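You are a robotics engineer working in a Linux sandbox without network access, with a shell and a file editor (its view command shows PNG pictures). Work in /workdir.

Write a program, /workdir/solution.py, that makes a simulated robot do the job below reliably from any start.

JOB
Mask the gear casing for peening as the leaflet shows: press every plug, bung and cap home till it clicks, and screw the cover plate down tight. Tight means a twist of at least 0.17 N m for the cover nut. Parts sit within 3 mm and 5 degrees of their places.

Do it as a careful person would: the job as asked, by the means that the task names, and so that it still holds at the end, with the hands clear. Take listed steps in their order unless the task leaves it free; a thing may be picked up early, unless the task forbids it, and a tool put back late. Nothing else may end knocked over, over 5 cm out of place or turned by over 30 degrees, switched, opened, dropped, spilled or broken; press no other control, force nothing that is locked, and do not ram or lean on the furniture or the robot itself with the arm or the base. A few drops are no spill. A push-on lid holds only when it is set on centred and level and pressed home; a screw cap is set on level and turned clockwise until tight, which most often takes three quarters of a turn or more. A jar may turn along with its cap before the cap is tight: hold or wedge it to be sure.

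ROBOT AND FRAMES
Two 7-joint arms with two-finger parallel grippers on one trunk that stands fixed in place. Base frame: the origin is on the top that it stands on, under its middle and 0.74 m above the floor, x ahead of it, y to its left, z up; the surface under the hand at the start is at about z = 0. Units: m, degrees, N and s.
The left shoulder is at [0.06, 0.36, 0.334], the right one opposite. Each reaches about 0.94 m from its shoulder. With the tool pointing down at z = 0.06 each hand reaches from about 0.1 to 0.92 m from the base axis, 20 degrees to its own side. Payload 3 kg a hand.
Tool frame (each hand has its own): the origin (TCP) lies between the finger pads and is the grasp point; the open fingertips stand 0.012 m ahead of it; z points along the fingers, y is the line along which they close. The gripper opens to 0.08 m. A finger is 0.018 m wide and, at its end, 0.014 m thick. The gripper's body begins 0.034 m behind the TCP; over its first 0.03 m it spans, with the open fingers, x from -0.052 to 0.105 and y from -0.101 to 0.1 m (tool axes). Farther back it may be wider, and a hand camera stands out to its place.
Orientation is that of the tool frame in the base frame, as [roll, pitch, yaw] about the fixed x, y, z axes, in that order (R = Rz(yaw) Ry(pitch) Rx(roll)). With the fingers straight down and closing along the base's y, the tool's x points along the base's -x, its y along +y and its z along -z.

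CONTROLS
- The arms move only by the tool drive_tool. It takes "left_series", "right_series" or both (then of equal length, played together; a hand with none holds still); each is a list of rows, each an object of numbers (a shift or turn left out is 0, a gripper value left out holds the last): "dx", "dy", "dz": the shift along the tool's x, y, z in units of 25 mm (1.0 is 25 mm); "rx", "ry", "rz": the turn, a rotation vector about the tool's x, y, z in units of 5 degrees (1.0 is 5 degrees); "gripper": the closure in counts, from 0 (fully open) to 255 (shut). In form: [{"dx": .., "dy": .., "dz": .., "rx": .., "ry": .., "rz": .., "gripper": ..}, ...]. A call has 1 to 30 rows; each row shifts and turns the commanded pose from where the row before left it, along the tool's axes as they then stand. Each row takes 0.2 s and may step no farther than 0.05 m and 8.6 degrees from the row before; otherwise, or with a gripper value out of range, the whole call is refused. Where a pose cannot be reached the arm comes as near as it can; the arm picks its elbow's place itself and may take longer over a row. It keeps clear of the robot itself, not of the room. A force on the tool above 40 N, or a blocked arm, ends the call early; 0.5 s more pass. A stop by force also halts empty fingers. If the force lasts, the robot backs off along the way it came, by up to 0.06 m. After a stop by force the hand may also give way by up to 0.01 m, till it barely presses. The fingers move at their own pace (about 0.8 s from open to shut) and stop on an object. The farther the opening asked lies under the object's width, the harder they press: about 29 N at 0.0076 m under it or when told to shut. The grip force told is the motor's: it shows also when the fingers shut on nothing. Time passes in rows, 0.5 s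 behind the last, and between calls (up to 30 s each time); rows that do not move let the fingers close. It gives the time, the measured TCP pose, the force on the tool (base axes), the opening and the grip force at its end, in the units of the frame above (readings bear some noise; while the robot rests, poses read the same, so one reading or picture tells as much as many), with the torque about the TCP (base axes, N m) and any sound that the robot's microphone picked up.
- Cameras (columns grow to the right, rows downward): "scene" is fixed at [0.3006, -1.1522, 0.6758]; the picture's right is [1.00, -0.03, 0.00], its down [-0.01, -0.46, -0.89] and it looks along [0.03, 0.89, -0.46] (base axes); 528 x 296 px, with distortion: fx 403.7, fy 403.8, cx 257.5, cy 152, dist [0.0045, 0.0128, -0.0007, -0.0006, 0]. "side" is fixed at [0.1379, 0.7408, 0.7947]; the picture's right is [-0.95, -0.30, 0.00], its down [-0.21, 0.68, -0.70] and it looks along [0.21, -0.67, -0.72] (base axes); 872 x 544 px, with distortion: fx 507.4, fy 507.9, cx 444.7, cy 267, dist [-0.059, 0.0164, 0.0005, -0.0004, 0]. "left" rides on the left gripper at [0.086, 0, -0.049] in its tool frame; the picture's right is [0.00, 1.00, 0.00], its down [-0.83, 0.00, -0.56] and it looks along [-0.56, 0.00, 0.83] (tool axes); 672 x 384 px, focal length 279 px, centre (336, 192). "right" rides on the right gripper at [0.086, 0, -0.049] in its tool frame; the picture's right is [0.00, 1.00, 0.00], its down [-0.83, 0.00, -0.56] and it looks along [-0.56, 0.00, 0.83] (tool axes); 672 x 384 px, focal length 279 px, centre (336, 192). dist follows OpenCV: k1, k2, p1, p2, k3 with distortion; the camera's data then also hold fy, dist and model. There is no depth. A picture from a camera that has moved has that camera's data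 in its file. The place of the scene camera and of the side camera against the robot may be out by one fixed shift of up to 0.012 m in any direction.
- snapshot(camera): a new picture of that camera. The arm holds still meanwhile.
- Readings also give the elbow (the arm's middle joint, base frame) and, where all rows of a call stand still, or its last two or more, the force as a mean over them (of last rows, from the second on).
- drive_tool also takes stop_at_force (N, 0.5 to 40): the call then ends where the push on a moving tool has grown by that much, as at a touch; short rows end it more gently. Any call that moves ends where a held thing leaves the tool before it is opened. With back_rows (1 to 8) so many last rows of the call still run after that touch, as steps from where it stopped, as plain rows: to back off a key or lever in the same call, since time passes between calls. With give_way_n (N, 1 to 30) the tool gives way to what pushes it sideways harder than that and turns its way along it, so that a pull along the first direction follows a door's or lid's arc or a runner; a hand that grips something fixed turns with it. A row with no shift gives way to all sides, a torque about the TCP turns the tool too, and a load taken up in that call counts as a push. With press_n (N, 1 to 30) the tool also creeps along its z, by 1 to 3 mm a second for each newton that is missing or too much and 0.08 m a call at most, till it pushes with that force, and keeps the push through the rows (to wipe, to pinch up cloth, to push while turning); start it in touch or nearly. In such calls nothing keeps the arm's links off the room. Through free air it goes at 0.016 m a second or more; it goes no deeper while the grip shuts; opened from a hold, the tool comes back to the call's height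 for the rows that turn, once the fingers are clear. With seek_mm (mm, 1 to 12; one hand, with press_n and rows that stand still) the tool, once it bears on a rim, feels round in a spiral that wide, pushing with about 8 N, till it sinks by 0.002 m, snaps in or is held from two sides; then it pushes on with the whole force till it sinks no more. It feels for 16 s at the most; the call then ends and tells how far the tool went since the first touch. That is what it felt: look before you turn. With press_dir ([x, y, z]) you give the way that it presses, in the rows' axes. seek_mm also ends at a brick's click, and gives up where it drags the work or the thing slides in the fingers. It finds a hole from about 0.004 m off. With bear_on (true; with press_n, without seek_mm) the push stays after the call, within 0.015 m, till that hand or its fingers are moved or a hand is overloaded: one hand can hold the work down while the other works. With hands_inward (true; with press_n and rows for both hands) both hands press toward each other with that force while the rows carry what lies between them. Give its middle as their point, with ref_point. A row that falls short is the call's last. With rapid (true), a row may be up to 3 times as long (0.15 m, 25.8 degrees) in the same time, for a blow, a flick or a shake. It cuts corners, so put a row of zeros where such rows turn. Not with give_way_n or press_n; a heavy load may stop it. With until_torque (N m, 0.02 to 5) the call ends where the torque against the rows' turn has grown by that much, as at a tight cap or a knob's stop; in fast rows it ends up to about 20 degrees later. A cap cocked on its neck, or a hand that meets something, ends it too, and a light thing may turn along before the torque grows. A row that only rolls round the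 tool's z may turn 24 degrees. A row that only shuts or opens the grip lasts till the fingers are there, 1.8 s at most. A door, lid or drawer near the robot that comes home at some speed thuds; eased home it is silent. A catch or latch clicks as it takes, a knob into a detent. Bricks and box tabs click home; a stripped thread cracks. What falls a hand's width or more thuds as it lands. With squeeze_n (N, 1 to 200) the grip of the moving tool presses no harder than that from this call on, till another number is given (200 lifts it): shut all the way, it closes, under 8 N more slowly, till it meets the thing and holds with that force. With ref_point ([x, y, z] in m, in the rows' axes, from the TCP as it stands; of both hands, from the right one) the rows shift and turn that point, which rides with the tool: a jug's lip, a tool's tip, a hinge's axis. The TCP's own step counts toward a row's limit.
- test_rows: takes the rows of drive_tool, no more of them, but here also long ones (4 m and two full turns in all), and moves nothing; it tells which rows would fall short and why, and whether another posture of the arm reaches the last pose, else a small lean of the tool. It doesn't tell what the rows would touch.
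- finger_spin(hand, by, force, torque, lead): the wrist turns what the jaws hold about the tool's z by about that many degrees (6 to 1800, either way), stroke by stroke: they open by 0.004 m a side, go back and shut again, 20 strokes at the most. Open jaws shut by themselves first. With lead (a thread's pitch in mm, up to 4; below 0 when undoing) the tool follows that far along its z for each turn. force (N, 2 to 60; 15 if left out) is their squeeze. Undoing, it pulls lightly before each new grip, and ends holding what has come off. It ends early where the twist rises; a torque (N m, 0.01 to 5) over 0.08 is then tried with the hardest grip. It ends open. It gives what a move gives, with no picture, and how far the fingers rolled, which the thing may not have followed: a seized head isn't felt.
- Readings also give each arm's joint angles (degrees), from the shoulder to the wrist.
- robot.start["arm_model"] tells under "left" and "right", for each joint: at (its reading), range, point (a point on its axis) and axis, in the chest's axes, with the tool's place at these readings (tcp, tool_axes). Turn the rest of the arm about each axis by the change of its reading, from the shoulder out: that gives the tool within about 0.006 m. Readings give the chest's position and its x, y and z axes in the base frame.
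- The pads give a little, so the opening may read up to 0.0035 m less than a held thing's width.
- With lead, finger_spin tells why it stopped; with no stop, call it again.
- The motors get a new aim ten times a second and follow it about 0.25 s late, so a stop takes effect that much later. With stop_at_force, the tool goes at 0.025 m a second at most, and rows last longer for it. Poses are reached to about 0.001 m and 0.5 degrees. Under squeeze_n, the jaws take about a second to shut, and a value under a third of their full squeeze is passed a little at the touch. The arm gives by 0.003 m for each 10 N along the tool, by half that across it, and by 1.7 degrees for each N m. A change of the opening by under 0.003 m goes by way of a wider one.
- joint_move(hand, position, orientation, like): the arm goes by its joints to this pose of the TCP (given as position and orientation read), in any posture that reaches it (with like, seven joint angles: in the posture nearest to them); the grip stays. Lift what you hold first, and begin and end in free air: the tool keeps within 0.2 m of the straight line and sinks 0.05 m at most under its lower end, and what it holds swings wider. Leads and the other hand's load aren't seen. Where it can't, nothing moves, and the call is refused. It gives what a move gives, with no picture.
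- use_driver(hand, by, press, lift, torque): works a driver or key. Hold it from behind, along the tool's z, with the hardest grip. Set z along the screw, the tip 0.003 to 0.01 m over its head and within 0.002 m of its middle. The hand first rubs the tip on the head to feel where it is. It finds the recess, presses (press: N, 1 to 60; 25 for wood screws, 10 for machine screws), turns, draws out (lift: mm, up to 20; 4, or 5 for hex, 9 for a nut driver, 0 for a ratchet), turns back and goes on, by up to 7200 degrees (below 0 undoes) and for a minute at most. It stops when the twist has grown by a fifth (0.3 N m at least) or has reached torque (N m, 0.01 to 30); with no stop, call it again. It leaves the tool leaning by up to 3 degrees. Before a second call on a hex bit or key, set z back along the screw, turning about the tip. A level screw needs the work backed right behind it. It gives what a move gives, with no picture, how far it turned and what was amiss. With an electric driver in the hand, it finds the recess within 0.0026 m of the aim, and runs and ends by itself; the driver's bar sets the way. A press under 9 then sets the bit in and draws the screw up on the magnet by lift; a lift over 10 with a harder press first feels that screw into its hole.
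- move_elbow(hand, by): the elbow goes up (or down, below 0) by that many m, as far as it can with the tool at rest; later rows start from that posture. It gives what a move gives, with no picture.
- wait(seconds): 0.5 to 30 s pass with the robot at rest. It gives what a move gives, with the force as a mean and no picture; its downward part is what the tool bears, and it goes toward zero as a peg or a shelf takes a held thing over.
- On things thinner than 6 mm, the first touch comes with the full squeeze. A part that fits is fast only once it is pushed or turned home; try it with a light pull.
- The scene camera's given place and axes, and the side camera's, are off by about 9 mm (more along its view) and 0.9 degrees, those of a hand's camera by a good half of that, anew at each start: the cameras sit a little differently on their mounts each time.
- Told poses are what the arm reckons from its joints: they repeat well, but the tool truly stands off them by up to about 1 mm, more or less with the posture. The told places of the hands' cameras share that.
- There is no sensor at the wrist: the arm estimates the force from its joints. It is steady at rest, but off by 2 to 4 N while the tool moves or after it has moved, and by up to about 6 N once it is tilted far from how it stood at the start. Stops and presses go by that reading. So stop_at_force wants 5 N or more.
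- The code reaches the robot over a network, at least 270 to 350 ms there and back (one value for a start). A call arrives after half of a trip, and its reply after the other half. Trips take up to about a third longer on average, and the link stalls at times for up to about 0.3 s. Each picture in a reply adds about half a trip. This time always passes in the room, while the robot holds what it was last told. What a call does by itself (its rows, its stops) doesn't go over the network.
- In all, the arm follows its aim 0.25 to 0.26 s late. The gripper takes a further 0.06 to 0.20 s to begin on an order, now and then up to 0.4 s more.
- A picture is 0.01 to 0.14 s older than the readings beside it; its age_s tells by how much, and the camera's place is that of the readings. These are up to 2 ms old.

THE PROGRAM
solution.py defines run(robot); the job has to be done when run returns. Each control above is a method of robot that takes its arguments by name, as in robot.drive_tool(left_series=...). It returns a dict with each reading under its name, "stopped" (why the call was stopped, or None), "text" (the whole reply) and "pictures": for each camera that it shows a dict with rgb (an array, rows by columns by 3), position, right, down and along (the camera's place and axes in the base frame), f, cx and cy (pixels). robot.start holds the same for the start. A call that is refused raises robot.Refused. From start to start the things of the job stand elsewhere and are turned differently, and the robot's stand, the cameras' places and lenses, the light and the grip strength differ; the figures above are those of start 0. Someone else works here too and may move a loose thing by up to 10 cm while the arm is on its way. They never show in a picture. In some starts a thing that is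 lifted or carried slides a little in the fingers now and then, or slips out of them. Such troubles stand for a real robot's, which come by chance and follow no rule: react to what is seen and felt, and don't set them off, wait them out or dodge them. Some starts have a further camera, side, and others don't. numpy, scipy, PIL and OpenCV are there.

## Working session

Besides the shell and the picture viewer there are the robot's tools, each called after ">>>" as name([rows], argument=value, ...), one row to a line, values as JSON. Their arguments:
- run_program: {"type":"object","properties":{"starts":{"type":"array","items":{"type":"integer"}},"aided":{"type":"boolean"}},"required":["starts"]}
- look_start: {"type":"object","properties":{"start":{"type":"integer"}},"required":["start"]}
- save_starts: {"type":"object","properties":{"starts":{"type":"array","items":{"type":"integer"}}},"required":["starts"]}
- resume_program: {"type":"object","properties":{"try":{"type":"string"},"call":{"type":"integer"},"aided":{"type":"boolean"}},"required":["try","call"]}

Start 0 reads:
t: 0.0
left_position: [0.526, 0.2535, 0.3809]
left_orientation: [180.0, 0.1, 180.0]
left_ft_force: [0.0, 0.0, 0.0]
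left_torque: [0.0, 0.0, 0.0]
left_gripper_width: 0.0799
left_gripper_force: 0.0
left_joint angles: [5.5, -14.1, 6.8, 126.8, 1.8, 67.2, 11.4]
left_elbow: [0.0618, 0.3499, 0.6601]
right_position: [0.5734, -0.2029, 0.2781]
right_orientation: [-180.0, 0.0, 180.0]
right_ft_force: [0.0, 0.0, 0.0]
right_torque: [0.0, 0.0, 0.0]
right_gripper_width: 0.0799
right_gripper_force: 0.0
right_joint angles: [12.4, 1.6, 4.7, 124.9, -0.2, 53.4, 17.1]
right_elbow: [0.1479, -0.3339, 0.6481]
chest position: [0.0001, -0.0001, 0.3339]
chest axes: [[1.0, 0.0, 0.0], [0.0, 1.0, 0.0], [0.0, 0.0, 1.0]]
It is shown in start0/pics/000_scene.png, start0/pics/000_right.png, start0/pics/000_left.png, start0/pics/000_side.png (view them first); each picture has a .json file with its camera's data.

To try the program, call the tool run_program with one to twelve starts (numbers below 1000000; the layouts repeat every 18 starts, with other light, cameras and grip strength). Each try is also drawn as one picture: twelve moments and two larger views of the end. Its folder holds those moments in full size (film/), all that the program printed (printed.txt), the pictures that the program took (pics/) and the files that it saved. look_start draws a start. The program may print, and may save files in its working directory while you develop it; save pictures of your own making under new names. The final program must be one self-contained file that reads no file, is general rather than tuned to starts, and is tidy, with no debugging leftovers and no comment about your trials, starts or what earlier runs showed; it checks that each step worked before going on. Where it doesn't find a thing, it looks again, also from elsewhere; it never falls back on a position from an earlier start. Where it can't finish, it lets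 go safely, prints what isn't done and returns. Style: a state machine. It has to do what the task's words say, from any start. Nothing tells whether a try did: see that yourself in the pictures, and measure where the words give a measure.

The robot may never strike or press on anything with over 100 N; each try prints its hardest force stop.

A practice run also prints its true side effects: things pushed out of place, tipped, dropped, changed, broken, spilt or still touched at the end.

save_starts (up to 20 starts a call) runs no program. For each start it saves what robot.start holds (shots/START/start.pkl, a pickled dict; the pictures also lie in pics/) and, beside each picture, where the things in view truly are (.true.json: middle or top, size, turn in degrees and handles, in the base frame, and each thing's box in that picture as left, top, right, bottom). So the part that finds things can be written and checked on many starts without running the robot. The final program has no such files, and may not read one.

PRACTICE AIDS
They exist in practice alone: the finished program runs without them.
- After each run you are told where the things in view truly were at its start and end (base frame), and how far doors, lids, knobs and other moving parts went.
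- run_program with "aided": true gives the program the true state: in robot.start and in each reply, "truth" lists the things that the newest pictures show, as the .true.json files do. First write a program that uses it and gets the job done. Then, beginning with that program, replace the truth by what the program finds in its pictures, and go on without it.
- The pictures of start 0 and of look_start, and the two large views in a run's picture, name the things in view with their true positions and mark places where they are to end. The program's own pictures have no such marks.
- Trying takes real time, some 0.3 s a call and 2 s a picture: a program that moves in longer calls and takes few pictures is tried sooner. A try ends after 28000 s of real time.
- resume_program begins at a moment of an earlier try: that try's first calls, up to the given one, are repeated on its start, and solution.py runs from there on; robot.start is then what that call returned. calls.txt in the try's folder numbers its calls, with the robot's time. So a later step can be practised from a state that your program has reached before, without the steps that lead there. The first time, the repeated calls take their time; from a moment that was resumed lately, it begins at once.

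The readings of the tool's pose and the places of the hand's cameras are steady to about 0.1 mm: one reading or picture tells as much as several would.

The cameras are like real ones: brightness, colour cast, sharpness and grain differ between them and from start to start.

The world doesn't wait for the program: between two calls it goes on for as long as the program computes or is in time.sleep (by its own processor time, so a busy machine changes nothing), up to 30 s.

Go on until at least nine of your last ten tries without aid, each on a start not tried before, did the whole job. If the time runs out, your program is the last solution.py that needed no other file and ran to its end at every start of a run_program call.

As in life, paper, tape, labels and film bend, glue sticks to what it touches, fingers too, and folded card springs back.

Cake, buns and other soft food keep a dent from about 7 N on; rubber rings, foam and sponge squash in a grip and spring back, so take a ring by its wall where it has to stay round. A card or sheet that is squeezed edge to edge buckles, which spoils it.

```bash
cd /workdir; ls -laR . | head -60; cat start0/pics/*.json; nproc; free -g; python3 -c "import cv2, scipy, numpy; print(cv2.__version__, scipy.__version__, numpy.__version__)"
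```

```text
.:
total 16
drwxr-xr-x  4 agent agent 4096 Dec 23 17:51 .
drwxr-xr-x 22 root  root  4096 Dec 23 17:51 ..
drwxr-xr-x  2 agent agent 4096 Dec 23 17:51 pics
drwxr-xr-x  3 agent agent 4096 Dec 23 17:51 start0

./pics:
total 8
drwxr-xr-x 2 agent agent 4096 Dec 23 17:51 .
drwxr-xr-x 4 agent agent 4096 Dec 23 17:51 ..

./start0:
total 12
drwxr-xr-x 3 agent agent 4096 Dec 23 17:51 .
drwxr-xr-x 4 agent agent 4096 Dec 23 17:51 ..
drwxr-xr-x 2 agent agent 4096 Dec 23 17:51 pics

./start0/pics:
total 1700
drwxr-xr-x 2 agent agent   4096 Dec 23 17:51 .
drwxr-xr-x 3 agent agent   4096 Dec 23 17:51 ..
-rw-r--r-- 1 agent agent    195 Jan  1  1970 000_left.json
-rw-r--r-- 1 agent agent 395423 Jan  1  1970 000_left.png
-rw-r--r-- 1 agent agent    197 Jan  1  1970 000_right.json
-rw-r--r-- 1 agent agent 374552 Jan  1  1970 000_right.png
-rw-r--r-- 1 agent agent    278 Jan  1  1970 000_scene.json
-rw-r--r-- 1 agent agent 225205 Jan  1  1970 000_scene.png
-rw-r--r-- 1 agent agent    276 Jan  1  1970 000_side.json
-rw-r--r-- 1 agent agent 712752 Jan  1  1970 000_side.png
{"position": [0.4399, 0.2542, 0.4297], "right": [0.0004, 1.0, -0.0008], "down": [0.8268, 0.0001, 0.5624], "along": [0.5624, -0.0009, -0.8268], "f": 279.0, "cx": 336.0, "cy": 192.0, "age_s": 0.04}{"position": [0.4877, -0.204, 0.3267], "right": [-0.0002, 1.0, -0.0003], "down": [0.8275, 0.0004, 0.5615], "along": [0.5615, -0.0001, -0.8275], "f": 279.0, "cx": 336.0, "cy": 192.0, "age_s": 0.043}{"position": [0.3006, -1.1522, 0.6758], "right": [0.9995, -0.0314, 0.0], "down": [-0.0146, -0.4633, -0.8861], "along": [0.0279, 0.8856, -0.4635], "f": 403.7, "cx": 257.5, "cy": 152.0, "fy": 403.8, "dist": [0.0045, 0.0128, -0.0007, -0.0006, 0], "model": "radial", "age_s": 0.105}{"position": [0.1379, 0.7408, 0.7947], "right": [-0.9539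, -0.3001, 0.0], "down": [-0.2148, 0.6827, -0.6985], "along": [0.2096, -0.6663, -0.7156], "f": 507.4, "cx": 444.7, "cy": 267.0, "fy": 507.9, "dist": [-0.059, 0.0164, 0.0005, -0.0004, 0], "model": "radial", "age_s": 0.06}2
               total        used        free      shared  buff/cache   available
Mem:               3           0           3           0           0           3
Swap:              0           0           0
4.12.0 1.16.1 2.3.5
```

View /workdir/start0/pics/000_scene.png

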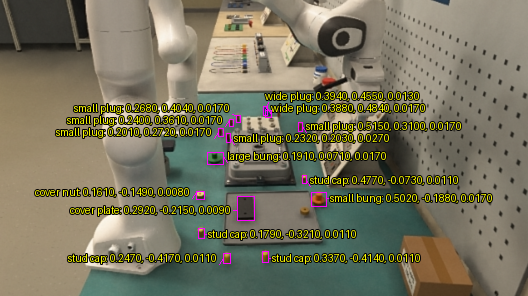

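View /workdir/start0/pics/000_right.png

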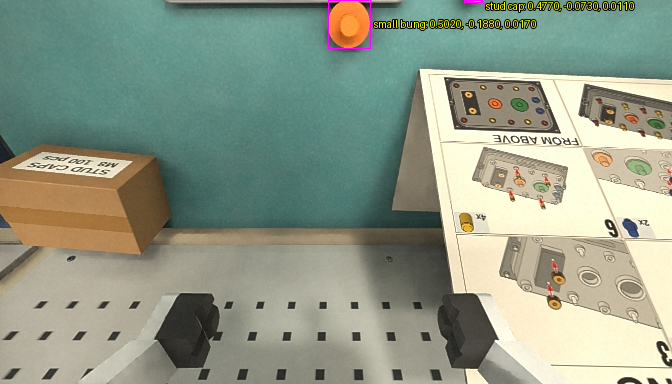

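View /workdir/start0/pics/000_left.png

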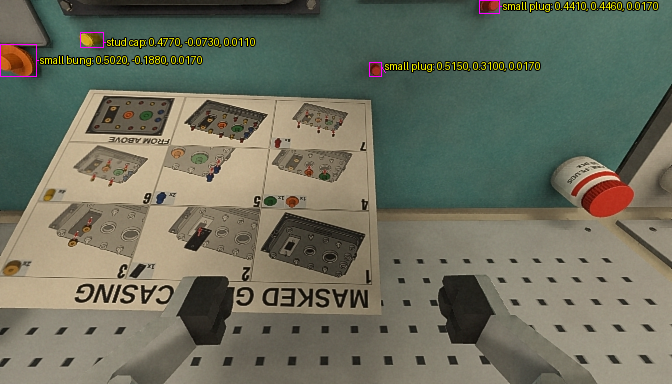

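View /workdir/start0/pics/000_side.png

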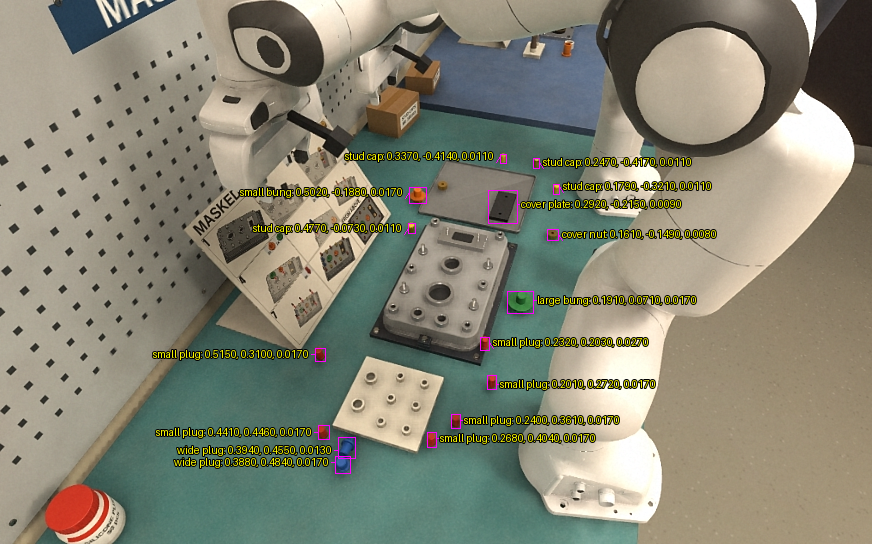

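>>> save_starts(starts=[0,1,2,3,4,5,6,7,8,9,10,11,12,13,14,15,16,17])

```text
shots/0: start.pkl, pics/000_scene.true.json, pics/000_right.true.json, pics/000_left.true.json, pics/000_side.true.json
shots/1: start.pkl, pics/000_scene.true.json, pics/000_right.true.json, pics/000_left.true.json, pics/000_side.true.json
shots/2: start.pkl, pics/000_scene.true.json, pics/000_right.true.json, pics/000_left.true.json, pics/000_side.true.json
shots/3: start.pkl, pics/000_scene.true.json, pics/000_right.true.json, pics/000_left.true.json, pics/000_side.true.json
shots/4: start.pkl, pics/000_scene.true.json, pics/000_right.true.json, pics/000_left.true.json, pics/000_side.true.json
shots/5: start.pkl, pics/000_scene.true.json, pics/000_right.true.json, pics/000_left.true.json, pics/000_side.true.json
shots/6: start.pkl, pics/000_scene.true.json, pics/000_right.true.json, pics/000_left.true.json, pics/000_side.true.json
shots/7: start.pkl, pics/000_scene.true.json, pics/000_right.true.json, pics/000_left.true.json, pics/000_side.true.json
shots/8: start.pkl, pics/000_scene.true.json, pics/000_right.true.json, pics/000_left.true.json, pics/000_side.true.json
shots/9: start.pkl, pics/000_scene.true.json, pics/000_right.true.json, pics/000_left.true.json, pics/000_side.true.json
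shots/10: start.pkl, pics/000_scene.true.json, pics/000_right.true.json, pics/000_left.true.json, pics/000_side.true.json
shots/11: start.pkl, pics/000_scene.true.json, pics/000_right.true.json, pics/000_left.true.json, pics/000_side.true.json
shots/12: start.pkl, pics/000_scene.true.json, pics/000_right.true.json, pics/000_left.true.json, pics/000_side.true.json
shots/13: start.pkl, pics/000_scene.true.json, pics/000_right.true.json, pics/000_left.true.json, pics/000_side.true.json
shots/14: start.pkl, pics/000_scene.true.json, pics/000_right.true.json, pics/000_left.true.json, pics/000_side.true.json
shots/15: start.pkl, pics/000_scene.true.json, pics/000_right.true.json, pics/000_left.true.json, pics/000_side.true.json
shots/16: start.pkl, pics/000_scene.true.json, pics/000_right.true.json, pics/000_left.true.json, pics/000_side.true.json
shots/17: start.pkl, pics/000_scene.true.json, pics/000_right.true.json, pics/000_left.true.json, pics/000_side.true.json
```

```bash
cd /workdir; ls -R shots | head -40; cat shots/0/pics/*side*.true.json
```

```text
shots:
0
1
10
11
12
13
14
15
16
17
2
3
4
5
6
7
8
9

shots/0:
pics
start.pkl

shots/0/pics:
000_left.json
000_left.png
000_left.true.json
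000_right.json
000_right.png
000_right.true.json
000_scene.json
000_scene.png
000_scene.true.json
000_side.json
000_side.png
000_side.true.json

shots/1:
pics
{"time_s": 0.0, "things": [{"name": "cover plate", "centre": [0.292, -0.215, 0.009], "size": [0.046, 0.102, 0.01], "yaw": 0.0, "tilt": 0, "foot_top_z": [0.004, 0.014], "box": [488, 190, 517, 223]}, {"name": "small plug", "centre": [0.268, 0.404, 0.017], "size": [0.016, 0.016, 0.033], "yaw": -66.0, "tilt": 0, "foot_top_z": [0.0, 0.033], "box": [427, 432, 436, 447]}, {"name": "small plug", "centre": [0.515, 0.31, 0.017], "size": [0.016, 0.016, 0.033], "yaw": -19.0, "tilt": 0, "foot_top_z": [0.0, 0.033], "box": [315, 348, 325, 361]}, {"name": "small plug", "centre": [0.24, 0.361, 0.017], "size": [0.016, 0.016, 0.033], "yaw": -151.0, "tilt": 0, "foot_top_z": [0.0, 0.033], "box": [451, 414, 460, 428]}, {"name": "small plug", "centre": [0.441, 0.446, 0.017], "size": [0.016, 0.016, 0.033], "yaw": -55.0, "tilt": 0, "foot_top_z": [0.0, 0.033], "box": [318, 425, 329, 439]}, {"name": "small plug", "centre": [0.232, 0.203, 0.027], "size": [0.016, 0.016, 0.033], "yaw": -162.0, "tilt": 0, "foot_top_z": [0.01, 0.043], "box": [480, 337, 489, 350]}, {"name": "small plug", "centre": [0.201, 0.272, 0.017], "size": [0.016, 0.016, 0.033], "yaw": -108.0, "tilt": 0, "foot_top_z": [0.0, 0.033], "box": [487, 375, 496, 389]}, {"name": "wide plug", "centre": [0.388, 0.484, 0.017], "size": [0.023, 0.023, 0.033], "yaw": 171.0, "tilt": 8, "foot_top_z": [-0.001, 0.036], "box": [335, 456, 350, 473]}, {"name": "wide plug", "centre": [0.394, 0.455, 0.013], "size": [0.023, 0.023, 0.033], "yaw": 74.0, "tilt": 74, "foot_top_z": [-0.004, 0.029], "box": [338, 437, 355, 458]}, {"name": "large bung", "centre": [0.191, 0.071, 0.017], "size": [0.052, 0.052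, 0.033], "yaw": -43.0, "tilt": 0, "foot_top_z": [0.0, 0.033], "box": [507, 291, 533, 313]}, {"name": "small bung", "centre": [0.502, -0.188, 0.017], "size": [0.04, 0.04, 0.033], "yaw": -125.0, "tilt": 0, "foot_top_z": [0.0, 0.033], "box": [409, 187, 426, 203]}, {"name": "stud cap", "centre": [0.179, -0.321, 0.011], "size": [0.015, 0.015, 0.022], "yaw": -56.0, "tilt": 0, "foot_top_z": [0.0, 0.022], "box": [553, 184, 559, 194]}, {"name": "stud cap", "centre": [0.337, -0.414, 0.011], "size": [0.015, 0.015, 0.022], "yaw": -68.0, "tilt": 0, "foot_top_z": [0.0, 0.022], "box": [500, 154, 506, 163]}, {"name": "stud cap", "centre": [0.477, -0.073, 0.011], "size": [0.015, 0.015, 0.022], "yaw": 33.0, "tilt": 0, "foot_top_z": [0.0, 0.022], "box": [408, 223, 415, 233]}, {"name": "stud cap", "centre": [0.247, -0.417, 0.011], "size": [0.015, 0.015, 0.022], "yaw": -49.0, "tilt": 0, "foot_top_z": [0.0, 0.022], "box": [533, 158, 539, 168]}, {"name": "cover nut", "centre": [0.161, -0.149, 0.008], "size": [0.025, 0.025, 0.015], "yaw": -14.0, "tilt": 0, "foot_top_z": [0.0, 0.015], "box": [547, 229, 558, 240]}]}
```

```bash
cd /workdir; cat > show.py <<'E'
import json,glob,pickle,sys
for s in range(18):
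    d=pickle.load(open(f'shots/{s}/start.pkl','rb'))
    print('---',s, d['left_position'],d['left_orientation'],d['right_position'],d['right_orientation'], d['chest position'])
    seen={}
    for f in glob.glob(f'shots/{s}/pics/*.true.json'):
        for t in json.load(open(f))['things']:
            seen[(t['name'],tuple(t.get('centre',t.get('top',[]))))]=t
    for k,t in sorted(seen.items()):
        print('  ',t['name'],t.get('centre'),t['size'] if s<1 else '',t['yaw'],t['tilt'],t['foot_top_z'],{k:v for k,v in t.items() if k not in('name','centre','size','yaw','tilt','foot_top_z','box')} or '')
E
python3 show.py | head -130; python3 -c "
import pickle
d=pickle.load(open('shots/0/start.pkl','rb'))
for k,v in d.items():
    if k!='pictures': print(k,v)
print({k:list(v) for k,v in d['pictures'].items()})
"
```

```text
--- 0 [0.526, 0.2535, 0.3809] [180.0, 0.1, 180.0] [0.5734, -0.2029, 0.2781] [-180.0, 0.0, 180.0] [0.0001, -0.0001, 0.3339]
   cover nut [0.161, -0.149, 0.008] [0.025, 0.025, 0.015] -14.0 0 [0.0, 0.015] 
   cover plate [0.292, -0.215, 0.009] [0.046, 0.102, 0.01] 0.0 0 [0.004, 0.014] 
   large bung [0.191, 0.071, 0.017] [0.052, 0.052, 0.033] -43.0 0 [0.0, 0.033] 
   small bung [0.502, -0.188, 0.017] [0.04, 0.04, 0.033] -125.0 0 [0.0, 0.033] 
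   small plug [0.201, 0.272, 0.017] [0.016, 0.016, 0.033] -108.0 0 [0.0, 0.033] 
   small plug [0.232, 0.203, 0.027] [0.016, 0.016, 0.033] -162.0 0 [0.01, 0.043] 
   small plug [0.24, 0.361, 0.017] [0.016, 0.016, 0.033] -151.0 0 [0.0, 0.033] 
   small plug [0.268, 0.404, 0.017] [0.016, 0.016, 0.033] -66.0 0 [0.0, 0.033] 
   small plug [0.441, 0.446, 0.017] [0.016, 0.016, 0.033] -55.0 0 [0.0, 0.033] 
   small plug [0.515, 0.31, 0.017] [0.016, 0.016, 0.033] -19.0 0 [0.0, 0.033] 
   stud cap [0.179, -0.321, 0.011] [0.015, 0.015, 0.022] -56.0 0 [0.0, 0.022] 
   stud cap [0.247, -0.417, 0.011] [0.015, 0.015, 0.022] -49.0 0 [0.0, 0.022] 
   stud cap [0.337, -0.414, 0.011] [0.015, 0.015, 0.022] -68.0 0 [0.0, 0.022] 
   stud cap [0.477, -0.073, 0.011] [0.015, 0.015, 0.022] 33.0 0 [0.0, 0.022] 
   wide plug [0.388, 0.484, 0.017] [0.023, 0.023, 0.033] 171.0 8 [-0.001, 0.036] 
   wide plug [0.394, 0.455, 0.013] [0.023, 0.023, 0.033] 74.0 74 [-0.004, 0.029] 
--- 1 [0.5124, 0.1706, 0.3569] [180.0, 0.0, 180.0] [0.4554, -0.2381, 0.3323] [180.0, 0.0, -179.9] [-0.0, 0.0002, 0.334]
   cover nut [0.503, -0.047, 0.008]  136.0 0 [0.0, 0.015] 
   cover plate [0.292, -0.265, 0.009]  0.0 0 [0.004, 0.014] 
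   large bung [0.152, -0.069, 0.017]  17.0 0 [0.0, 0.033] 
   small bung [0.553, -0.31, 0.017]  -13.0 0 [0.0, 0.033] 
   small plug [0.207, 0.099, 0.017]  157.0 0 [0.0, 0.033] 
   small plug [0.218, 0.029, 0.017]  -54.0 0 [0.0, 0.033] 
   small plug [0.244, 0.372, 0.017]  27.0 0 [0.0, 0.033] 
   small plug [0.247, 0.419, 0.017]  103.0 0 [0.0, 0.033] 
   small plug [0.466, 0.286, 0.02]  -19.0 96 [0.007, 0.032] 
   small plug [0.513, 0.182, 0.017]  -136.0 0 [0.0, 0.033] 
   stud cap [0.209, -0.188, 0.011]  -20.0 0 [0.0, 0.022] 
   stud cap [0.254, -0.449, 0.011]  -89.0 0 [0.0, 0.022] 
   stud cap [0.484, 0.123, 0.011]  -171.0 0 [0.0, 0.022] 
   stud cap [0.494, -0.196, 0.011]  -18.0 0 [0.0, 0.022] 
   wide plug [0.266, 0.192, 0.017]  -56.0 0 [0.0, 0.033] 
   wide plug [0.489, 0.232, 0.011]  -74.0 101 [-0.006, 0.027] 
--- 2 [0.4534, 0.5178, 0.381] [-180.0, 0.0, -179.9] [0.5728, 0.0099, 0.3097] [180.0, 0.0, -180.0] [0.0, -0.0001, 0.3338]
   cover nut [0.083, 0.115, 0.008]  28.0 0 [0.0, 0.015] 
   cover plate [0.32, -0.065, 0.009]  -84.0 0 [0.004, 0.014] 
   large bung [0.46, -0.027, 0.021]  178.0 0 [0.004, 0.037] 
   small bung [0.46, -0.144, 0.021]  73.0 0 [0.004, 0.037] 
   small plug [0.297, 0.455, 0.017]  -158.0 0 [0.0, 0.033] 
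   small plug [0.336, 0.653, 0.008]  -176.0 96 [-0.005, 0.02] 
   small plug [0.414, 0.624, 0.029]  -12.0 0 [0.012, 0.045] 
   small plug [0.429, 0.486, 0.029]  -77.0 0 [0.012, 0.045] 
   small plug [0.456, 0.556, 0.029]  -102.0 0 [0.012, 0.045] 
   small plug [0.468, 0.599, 0.017]  134.0 0 [0.0, 0.033] 
   stud cap [0.192, -0.027, 0.011]  54.0 0 [0.0, 0.022] 
   stud cap [0.211, -0.212, 0.011]  39.0 0 [0.0, 0.022] 
   stud cap [0.38, -0.013, 0.015]  -148.0 0 [0.004, 0.026] 
   stud cap [0.482, 0.183, 0.011]  -41.0 0 [0.0, 0.022] 
   wide plug [0.385, 0.663, 0.017]  41.0 0 [0.0, 0.033] 
   wide plug [0.474, 0.377, 0.011]  -133.0 101 [-0.006, 0.027] 
--- 3 [0.637, 0.209, 0.3055] [180.0, 0.1, -179.9] [0.491, -0.3124, 0.3004] [180.0, 0.0, -180.0] [-0.0, 0.0001, 0.3339]
   cover nut [0.575, -0.256, 0.008]  7.0 0 [0.0, 0.015] 
   cover plate [0.242, -0.143, 0.009]  131.0 0 [0.004, 0.014] 
   large bung [0.335, -0.369, 0.017]  160.0 0 [0.0, 0.033] 
   small bung [0.326, -0.189, 0.021]  -90.0 0 [0.004, 0.037] 
   small plug [0.157, 0.1, 0.017]  15.0 0 [0.0, 0.033] 
   small plug [0.187, 0.179, 0.027]  84.0 0 [0.01, 0.043] 
   small plug [0.203, 0.464, 0.017]  -131.0 0 [0.0, 0.033] 
   small plug [0.222, 0.297, 0.017]  57.0 0 [0.0, 0.033] 
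   small plug [0.411, 0.429, 0.017]  -11.0 0 [0.0, 0.033] 
   small plug [0.464, 0.39, 0.017]  135.0 0 [0.0, 0.033] 
   stud cap [0.081, -0.043, 0.011]  115.0 0 [0.0, 0.022] 
   stud cap [0.333, -0.096, 0.015]  25.0 0 [0.004, 0.026] 
   stud cap [0.433, 0.122, 0.011]  -176.0 0 [0.0, 0.022] 
   stud cap [0.465, -0.167, 0.011]  44.0 0 [0.0, 0.022] 
   wide plug [0.334, 0.348, 0.029]  141.0 0 [0.012, 0.045] 
   wide plug [0.403, 0.479, 0.017]  -179.0 0 [0.0, 0.033] 
--- 4 [0.5282, 0.4527, 0.3533] [180.0, 0.0, -179.9] [0.5538, -0.0804, 0.3057] [180.0, 0.0, -179.9] [0.0001, 0.0001, 0.334]
   cover nut [0.47, -0.067, 0.008]  -18.0 0 [0.0, 0.015] 
   cover plate [0.296, -0.302, 0.005]  96.0 0 [0.0, 0.01] 
   large bung [0.378, -0.094, 0.021]  -168.0 0 [0.004, 0.037] 
   small bung [0.165, 0.049, 0.017]  48.0 0 [0.0, 0.033] 
   small plug [0.286, 0.637, 0.017]  59.0 0 [0.0, 0.033] 
   small plug [0.33, 0.423, 0.029]  -68.0 0 [0.012, 0.045] 
   small plug [0.343, 0.586, 0.008]  179.0 96 [-0.005, 0.02] 
   small plug [0.376, 0.428, 0.017]  138.0 0 [0.0, 0.033] 
   small plug [0.431, 0.243, 0.017]  -10.0 0 [0.0, 0.033] 
   small plug [0.438, 0.562, 0.017]  146.0 0 [0.0, 0.033] 
   stud cap [0.141, -0.156, 0.011]  164.0 0 [0.0, 0.022] 
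   stud cap [0.201, -0.162, 0.015]  156.0 0 [0.004, 0.026] 
   stud cap [0.288, 0.042, 0.011]  157.0 0 [0.0, 0.022] 
   stud cap [0.442, 0.088, 0.011]  -94.0 0 [0.0, 0.022] 
   wide plug [0.154, 0.486, 0.017]  108.0 0 [0.0, 0.033] 
   wide plug [0.471, 0.457, 0.017]  -112.0 0 [0.0, 0.033] 
--- 5 [0.5504, 0.3734, 0.3591] [180.0, 0.0, -180.0] [0.5815, -0.0682, 0.2833] [-180.0, 0.0, 180.0] [-0.0, 0.0001, 0.3341]
   cover nut [0.394, -0.302, 0.008]  69.0 0 [0.0, 0.015] 
   cover plate [0.305, -0.117, 0.009]  1.0 0 [0.004, 0.014] 
   large bung [0.165, 0.005, 0.017]  97.0 0 [0.0, 0.033] 
   small bung [0.444, -0.196, 0.021]  91.0 0 [0.004, 0.037] 
   small plug [0.17, 0.263, 0.008]  97.0 96 [-0.003, 0.019] 
   small plug [0.202, 0.34, 0.017]  178.0 0 [0.0, 0.033] 
   small plug [0.218, 0.268, 0.01]  -72.0 107 [-0.005, 0.026] 
   small plug [0.237, 0.506, 0.017]  18.0 0 [0.0, 0.033] 
   small plug [0.27, 0.589, 0.017]  127.0 0 [0.0, 0.033] 
   small plug [0.44, 0.529, 0.017]  -73.0 0 [0.0, 0.033] 
   stud cap [0.146, -0.089, 0.011]  -103.0 0 [0.0, 0.022] 
   stud cap [0.294, -0.249, 0.015]  26.0 0 [0.004, 0.026] 
   stud cap [0.466, 0.256, 0.011]  19.0 0 [0.0, 0.022] 
   stud cap [0.512, 0.024, 0.011]  -79.0 0 [0.0, 0.022] 
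   wide plug [0.472, 0.351, 0.011]  152.0 101 [-0.008, 0.029] 
   wide plug [0.482, 0.497, 0.017]  167.0 0 [0.0, 0.033] 
--- 6 [0.553, 0.0871, 0.3297] [-180.0, 0.0, 180.0] [0.5683, -0.3794, 0.3391] [-180.0, 0.0, 180.0] [0.0002, -0.0001, 0.3339]
   cover nut [0.576, -0.268, 0.008]  66.0 0 [0.0, 0.015] 
   cover plate [0.443, -0.296, 0.009]  12.0 0 [0.004, 0.014] 
   large bung [0.498, -0.198, 0.017]  -178.0 0 [0.0, 0.033] 
   small bung [0.194, -0.33, 0.017]  85.0 0 [0.0, 0.033] 
   small plug [0.202, 0.241, 0.017]  -63.0 0 [0.0, 0.033] 
   small plug [0.271, 0.292, 0.029]  -113.0 0 [0.012, 0.045] 
   small plug [0.345, 0.258, 0.029]  -7.0 0 [0.012, 0.045] 
   small plug [0.461, 0.34, 0.017]  -141.0 0 [0.0, 0.033] 
   small plug [0.465, 0.007, 0.017]  145.0 0 [0.0, 0.033] 
   small plug [0.487, 0.088, 0.017]  83.0 0 [0.0, 0.033] 
   stud cap [0.129, -0.196, 0.011]  -140.0 0 [0.0, 0.022] 
   stud cap [0.264, -0.422, 0.015]  -88.0 0 [0.004, 0.026] 
   stud cap [0.374, -0.212, 0.011]  84.0 0 [0.0, 0.022] 
   stud cap [0.458, -0.417, 0.015]  113.0 0 [0.004, 0.026] 
   wide plug [0.404, 0.27, 0.029]  41.0 4 [0.011, 0.047] 
   wide plug [0.413, 0.143, 0.017]  30.0 0 [0.0, 0.033] 
--- 7 [0.5843, 0.2581, 0.2729] [180.0, 0.0, -180.0] [0.4943, -0.1841, 0.3473] [-180.0, 0.0, -180.0] [-0.0, 0.0, 0.3341]
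   cover nut [0.171, -0.032, 0.008]  -124.0 0 [0.0, 0.015] 
   cover plate [0.304, -0.246, 0.009]  -105.0 0 [0.004, 0.014] 
   large bung [0.497, -0.014, 0.017]  -88.0 0 [0.0, 0.033] 
   small bung [0.554, -0.289, 0.017]  -137.0 0 [0.0, 0.033] 
   small plug [0.201, 0.199, 0.008]  93.0 96 [-0.003, 0.019] 
   small plug [0.246, 0.278, 0.017]  -66.0 0 [0.0, 0.033] 
   small plug [0.316, 0.481, 0.017]  -165.0 0 [0.0, 0.033] 
   small plug [0.338, 0.347, 0.02]  -143.0 96 [0.007, 0.032] 
   small plug [0.487, 0.22, 0.017]  -155.0 0 [0.0, 0.033] 
   small plug [0.512, 0.08, 0.017]  -152.0 0 [0.0, 0.033] 
stopped None
text t: 0.0
left_position: [0.526, 0.2535, 0.3809]
left_orientation: [180.0, 0.1, 180.0]
left_ft_force: [0.0, 0.0, 0.0]
left_torque: [0.0, 0.0, 0.0]
left_gripper_width: 0.0799
left_gripper_force: 0.0
left_joint angles: [5.5, -14.1, 6.8, 126.8, 1.8, 67.2, 11.4]
left_elbow: [0.0618, 0.3499, 0.6601]
right_position: [0.5734, -0.2029, 0.2781]
right_orientation: [-180.0, 0.0, 180.0]
right_ft_force: [0.0, 0.0, 0.0]
right_torque: [0.0, 0.0, 0.0]
right_gripper_width: 0.0799
right_gripper_force: 0.0
right_joint angles: [12.4, 1.6, 4.7, 124.9, -0.2, 53.4, 17.1]
right_elbow: [0.1479, -0.3339, 0.6481]
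chest position: [0.0001, -0.0001, 0.3339]
chest axes: [[1.0, 0.0, 0.0], [0.0, 1.0, 0.0], [0.0, 0.0, 1.0]]
t 0.0
left_position [0.526, 0.2535, 0.3809]
left_orientation [180.0, 0.1, 180.0]
left_ft_force [0.0, 0.0, 0.0]
left_torque [0.0, 0.0, 0.0]
left_gripper_width 0.0799
left_gripper_force 0.0
left_joint angles [5.5, -14.1, 6.8, 126.8, 1.8, 67.2, 11.4]
left_elbow [0.0618, 0.3499, 0.6601]
right_position [0.5734, -0.2029, 0.2781]
right_orientation [-180.0, 0.0, 180.0]
right_ft_force [0.0, 0.0, 0.0]
right_torque [0.0, 0.0, 0.0]
right_gripper_width 0.0799
right_gripper_force 0.0
right_joint angles [12.4, 1.6, 4.7, 124.9, -0.2, 53.4, 17.1]
right_elbow [0.1479, -0.3339, 0.6481]
chest position [0.0001, -0.0001, 0.3339]
chest axes [[1.0, 0.0, 0.0], [0.0, 1.0, 0.0], [0.0, 0.0, 1.0]]
arm_model {'left': {'at': [5.55, -14.07, 6.78, 126.76, 1.78, 67.16, 11.4], 'range': [[-164.0, 164.0], [-99.0, 99.0], [-164.0, 164.0], [6.0, 174.0], [-164.0, 164.0], [-33.0, 179.0], [-209.0, 119.0]], 'point': [[0.06, 0.36, 0.0], [0.06, 0.36, 0.0], [-0.0165, 0.3674, 0.3066], [0.0617, 0.3501, 0.3265], [0.4395, 0.271, 0.2539], [0.4395, 0.271, 0.2539], [0.5259, 0.2536, 0.147]], 'axis': [[0.0, 0.0, -1.0], [0.0966, 0.9953, 0.0], [0.242, -0.0235, -0.97], [0.2099, 0.9773, 0.0287], [-0.9038, 0.1828, 0.3871], [0.1982, 0.9802, 0.0], [-0.0012, 0.0002, 1.0]], 'slides': [False, False, False, False, False, False, False], 'tcp': [0.526, 0.2535, 0.047], 'tool_axes': [[-1.0, 0.0006, -0.0012], [0.0006, 1.0, -0.0002], [0.0012, -0.0002, -1.0]]}, 'right': {'at': [12.39, 1.64, 4.66, 124.94, -0.16, 53.43, 17.14], 'range': [[-164.0, 164.0], [-99.0, 99.0], [-164.0, 164.0], [6.0, 174.0], [-164.0, 164.0], [-33.0, 179.0], [-209.0, 119.0]], 'point': [[0.06, -0.36, 0.0], [0.06, -0.36, 0.0], [0.0688, -0.3581, 0.3159], [0.1477, -0.3339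, 0.3136], [0.4894, -0.2287, 0.151], [0.4894, -0.2287, 0.151], [0.5735, -0.2028, 0.044]], 'axis': [[0.0, 0.0, 1.0], [-0.2145, 0.9767, 0.0], [0.028, 0.0061, 0.9996], [-0.2931, 0.9561, 0.0023], [0.7674, 0.2367, -0.5959], [-0.2947, 0.9556, 0.0001], [-0.0001, 0.0001, -1.0]], 'slides': [False, False, False, False, False, False, False], 'tcp': [0.5735, -0.2028, -0.056], 'tool_axes': [[-1.0, 0.0001, 0.0001], [0.0001, 1.0, 0.0001], [-0.0001, 0.0001, -1.0]]}}
{'scene': ['position', 'right', 'down', 'along', 'f', 'cx', 'cy', 'fy', 'dist', 'model', 'age_s', 'rgb'], 'right': ['position', 'right', 'down', 'along', 'f', 'cx', 'cy', 'age_s', 'rgb'], 'left': ['position', 'right', 'down', 'along', 'f', 'cx', 'cy', 'age_s', 'rgb'], 'side': ['position', 'right', 'down', 'along', 'f', 'cx', 'cy', 'fy', 'dist', 'model', 'age_s', 'rgb']}Exception ignored on flushing sys.stdout:
BrokenPipeError: [Errno 32] Broken pipe
```

```bash
cd /workdir; mkdir -p v; python3 -c "
import cv2,numpy as np
a=cv2.imread('shots/0/pics/000_left.png')[80:320,0:400]
a=cv2.rotate(a,cv2.ROTATE_180)
cv2.imwrite('v/a.png',cv2.resize(a,None,fx=3.5,fy=3.5,interpolation=cv2.INTER_CUBIC))
a=cv2.imread('shots/0/pics/000_side.png')[140:490,290:590]
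cv2.imwrite('v/b.png',cv2.resize(a,None,fx=3.5,fy=3.5,interpolation=cv2.INTER_CUBIC))
"
```

```text
(no output)
```

View /workdir/v/a.png

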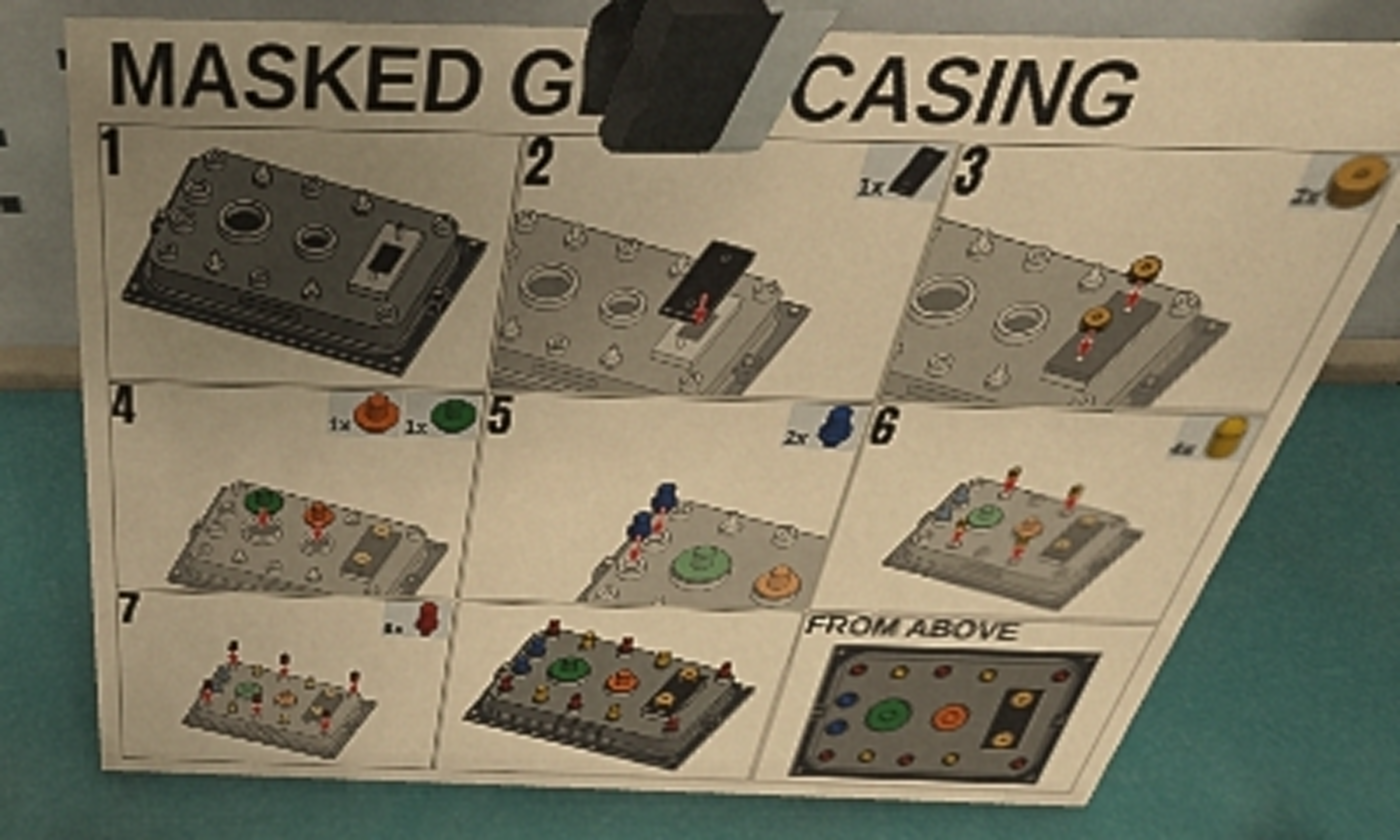

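View /workdir/v/b.png

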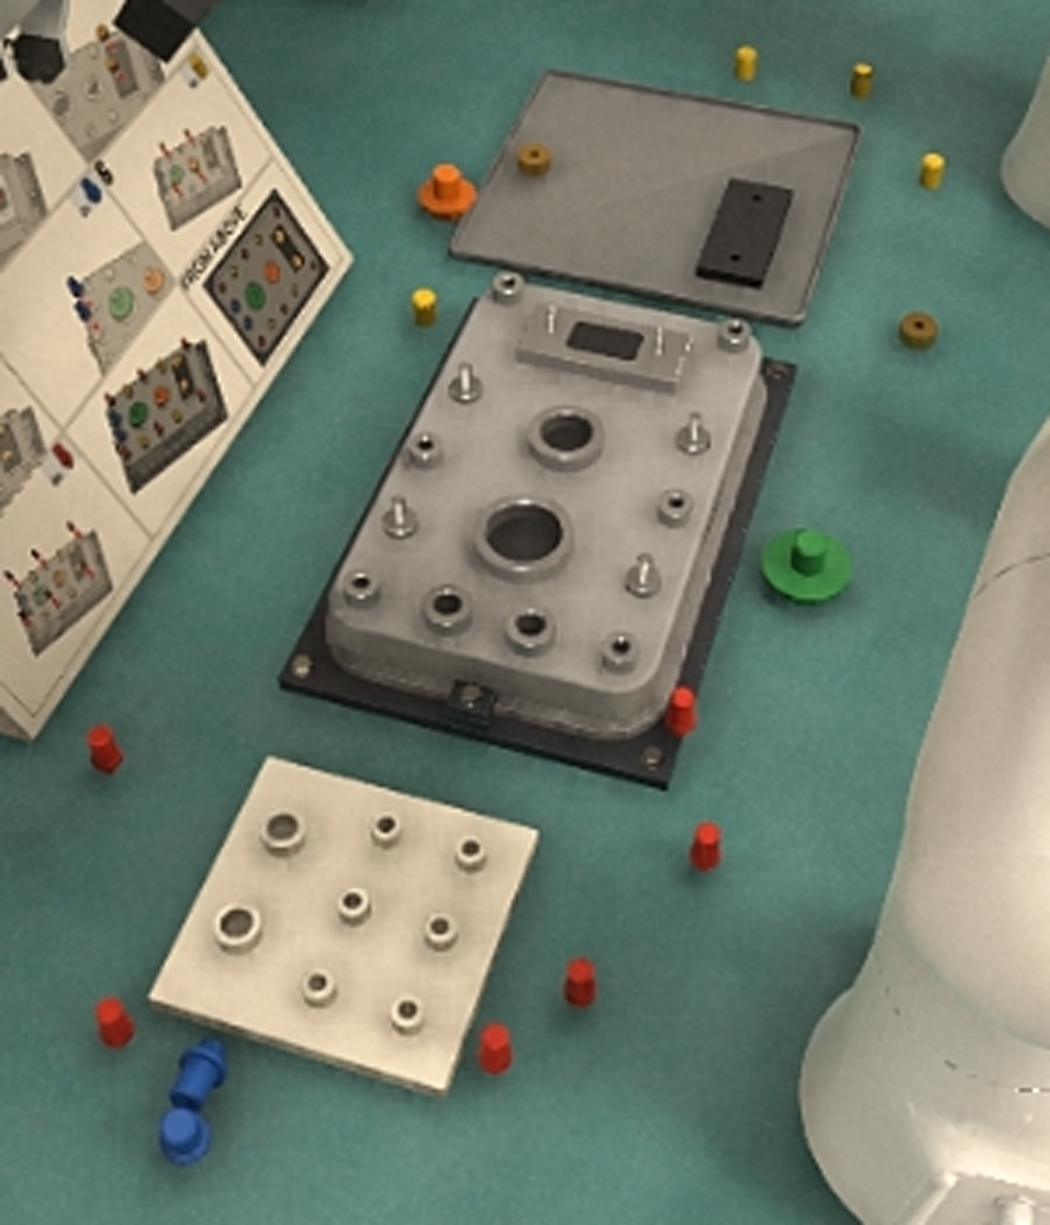

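```bash
cd /workdir; python3 show.py > all.txt; awk '/^---/{print $1,$2} /^   /{ if ($0 !~ / 0 \[/) print }' all.txt; echo; grep -c "cover nut" all.txt; grep "cover plate" all.txt; python3 -c "
import cv2,numpy as np
ims=[]
for s in range(18):
    a=cv2.imread(f'shots/{s}/pics/000_side.png')
    a=cv2.resize(a,(872,544))[80:544,150:720]
    cv2.putText(a,str(s),(10,30),0,1,(0,0,255),2)
    ims.append(a)
for k in range(3):
    g=np.vstack([np.hstack(ims[k*6:k*6+3]),np.hstack(ims[k*6+3:k*6+6])])
    cv2.imwrite(f'v/g{k}.png',g)
"
```

```text
--- 0
   wide plug [0.388, 0.484, 0.017] [0.023, 0.023, 0.033] 171.0 8 [-0.001, 0.036] 
   wide plug [0.394, 0.455, 0.013] [0.023, 0.023, 0.033] 74.0 74 [-0.004, 0.029] 
--- 1
   small plug [0.466, 0.286, 0.02]  -19.0 96 [0.007, 0.032] 
   wide plug [0.489, 0.232, 0.011]  -74.0 101 [-0.006, 0.027] 
--- 2
   small plug [0.336, 0.653, 0.008]  -176.0 96 [-0.005, 0.02] 
   wide plug [0.474, 0.377, 0.011]  -133.0 101 [-0.006, 0.027] 
--- 3
--- 4
   small plug [0.343, 0.586, 0.008]  179.0 96 [-0.005, 0.02] 
--- 5
   small plug [0.17, 0.263, 0.008]  97.0 96 [-0.003, 0.019] 
   small plug [0.218, 0.268, 0.01]  -72.0 107 [-0.005, 0.026] 
   wide plug [0.472, 0.351, 0.011]  152.0 101 [-0.008, 0.029] 
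--- 6
   wide plug [0.404, 0.27, 0.029]  41.0 4 [0.011, 0.047] 
--- 7
   small plug [0.201, 0.199, 0.008]  93.0 96 [-0.003, 0.019] 
   small plug [0.338, 0.347, 0.02]  -143.0 96 [0.007, 0.032] 
   wide plug [0.428, 0.293, 0.029]  -150.0 4 [0.011, 0.046] 
--- 8
   cover nut [0.225, -0.315, 0.01]  -66.0 23 [-0.004, 0.023] 
--- 9
--- 10
   wide plug [0.238, 0.437, 0.011]  -100.0 101 [-0.006, 0.027] 
--- 11
   small plug [0.276, 0.255, 0.012]  -73.0 115 [-0.005, 0.029] 
   small plug [0.428, 0.345, 0.008]  -17.0 96 [-0.005, 0.02] 
   wide plug [0.46, 0.27, 0.011]  90.0 101 [-0.006, 0.027] 
--- 12
   small plug [0.325, 0.43, 0.008]  40.0 96 [-0.003, 0.019] 
   stud cap [0.182, -0.183, 0.007]  -85.0 88 [-0.003, 0.017] 
--- 13
   stud cap [0.509, -0.233, 0.007]  93.0 88 [-0.003, 0.017] 
--- 14
   small plug [0.209, 0.228, 0.008]  71.0 96 [-0.005, 0.021] 
--- 15
   stud cap [0.272, -0.121, 0.007]  169.0 88 [-0.003, 0.017] 
--- 16
   small plug [0.21, 0.169, 0.008]  92.0 96 [-0.003, 0.019] 
   stud cap [0.511, -0.106, 0.007]  88.0 88 [-0.003, 0.017] 
   wide plug [0.241, 0.406, 0.011]  90.0 101 [-0.008, 0.029] 
--- 17
   small plug [0.212, 0.006, 0.008]  -102.0 96 [-0.005, 0.02] 

19
   cover plate [0.292, -0.215, 0.009] [0.046, 0.102, 0.01] 0.0 0 [0.004, 0.014] 
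   cover plate [0.292, -0.265, 0.009]  0.0 0 [0.004, 0.014] 
   cover plate [0.32, -0.065, 0.009]  -84.0 0 [0.004, 0.014] 
   cover plate [0.242, -0.143, 0.009]  131.0 0 [0.004, 0.014] 
   cover plate [0.296, -0.302, 0.005]  96.0 0 [0.0, 0.01] 
   cover plate [0.305, -0.117, 0.009]  1.0 0 [0.004, 0.014] 
   cover plate [0.443, -0.296, 0.009]  12.0 0 [0.004, 0.014] 
   cover plate [0.304, -0.246, 0.009]  -105.0 0 [0.004, 0.014] 
   cover plate [0.299, -0.302, 0.009]  -160.0 0 [0.004, 0.014] 
   cover plate [0.298, -0.1, 0.009]  6.0 0 [0.004, 0.014] 
   cover plate [0.285, -0.292, 0.009]  178.0 0 [0.004, 0.014] 
   cover plate [0.292, -0.315, 0.009]  0.0 0 [0.004, 0.014] 
   cover plate [0.257, -0.244, 0.009]  -2.0 0 [0.004, 0.014] 
   cover plate [0.161, 0.126, 0.005]  177.0 0 [0.0, 0.01] 
   cover plate [0.35, -0.093, 0.009]  -94.0 0 [0.004, 0.014] 
   cover plate [0.292, -0.215, 0.009]  0.0 0 [0.004, 0.014] 
   cover plate [0.292, -0.165, 0.009]  0.0 0 [0.004, 0.014] 
   cover plate [0.505, -0.528, 0.005]  -59.0 0 [0.0, 0.01] 
```

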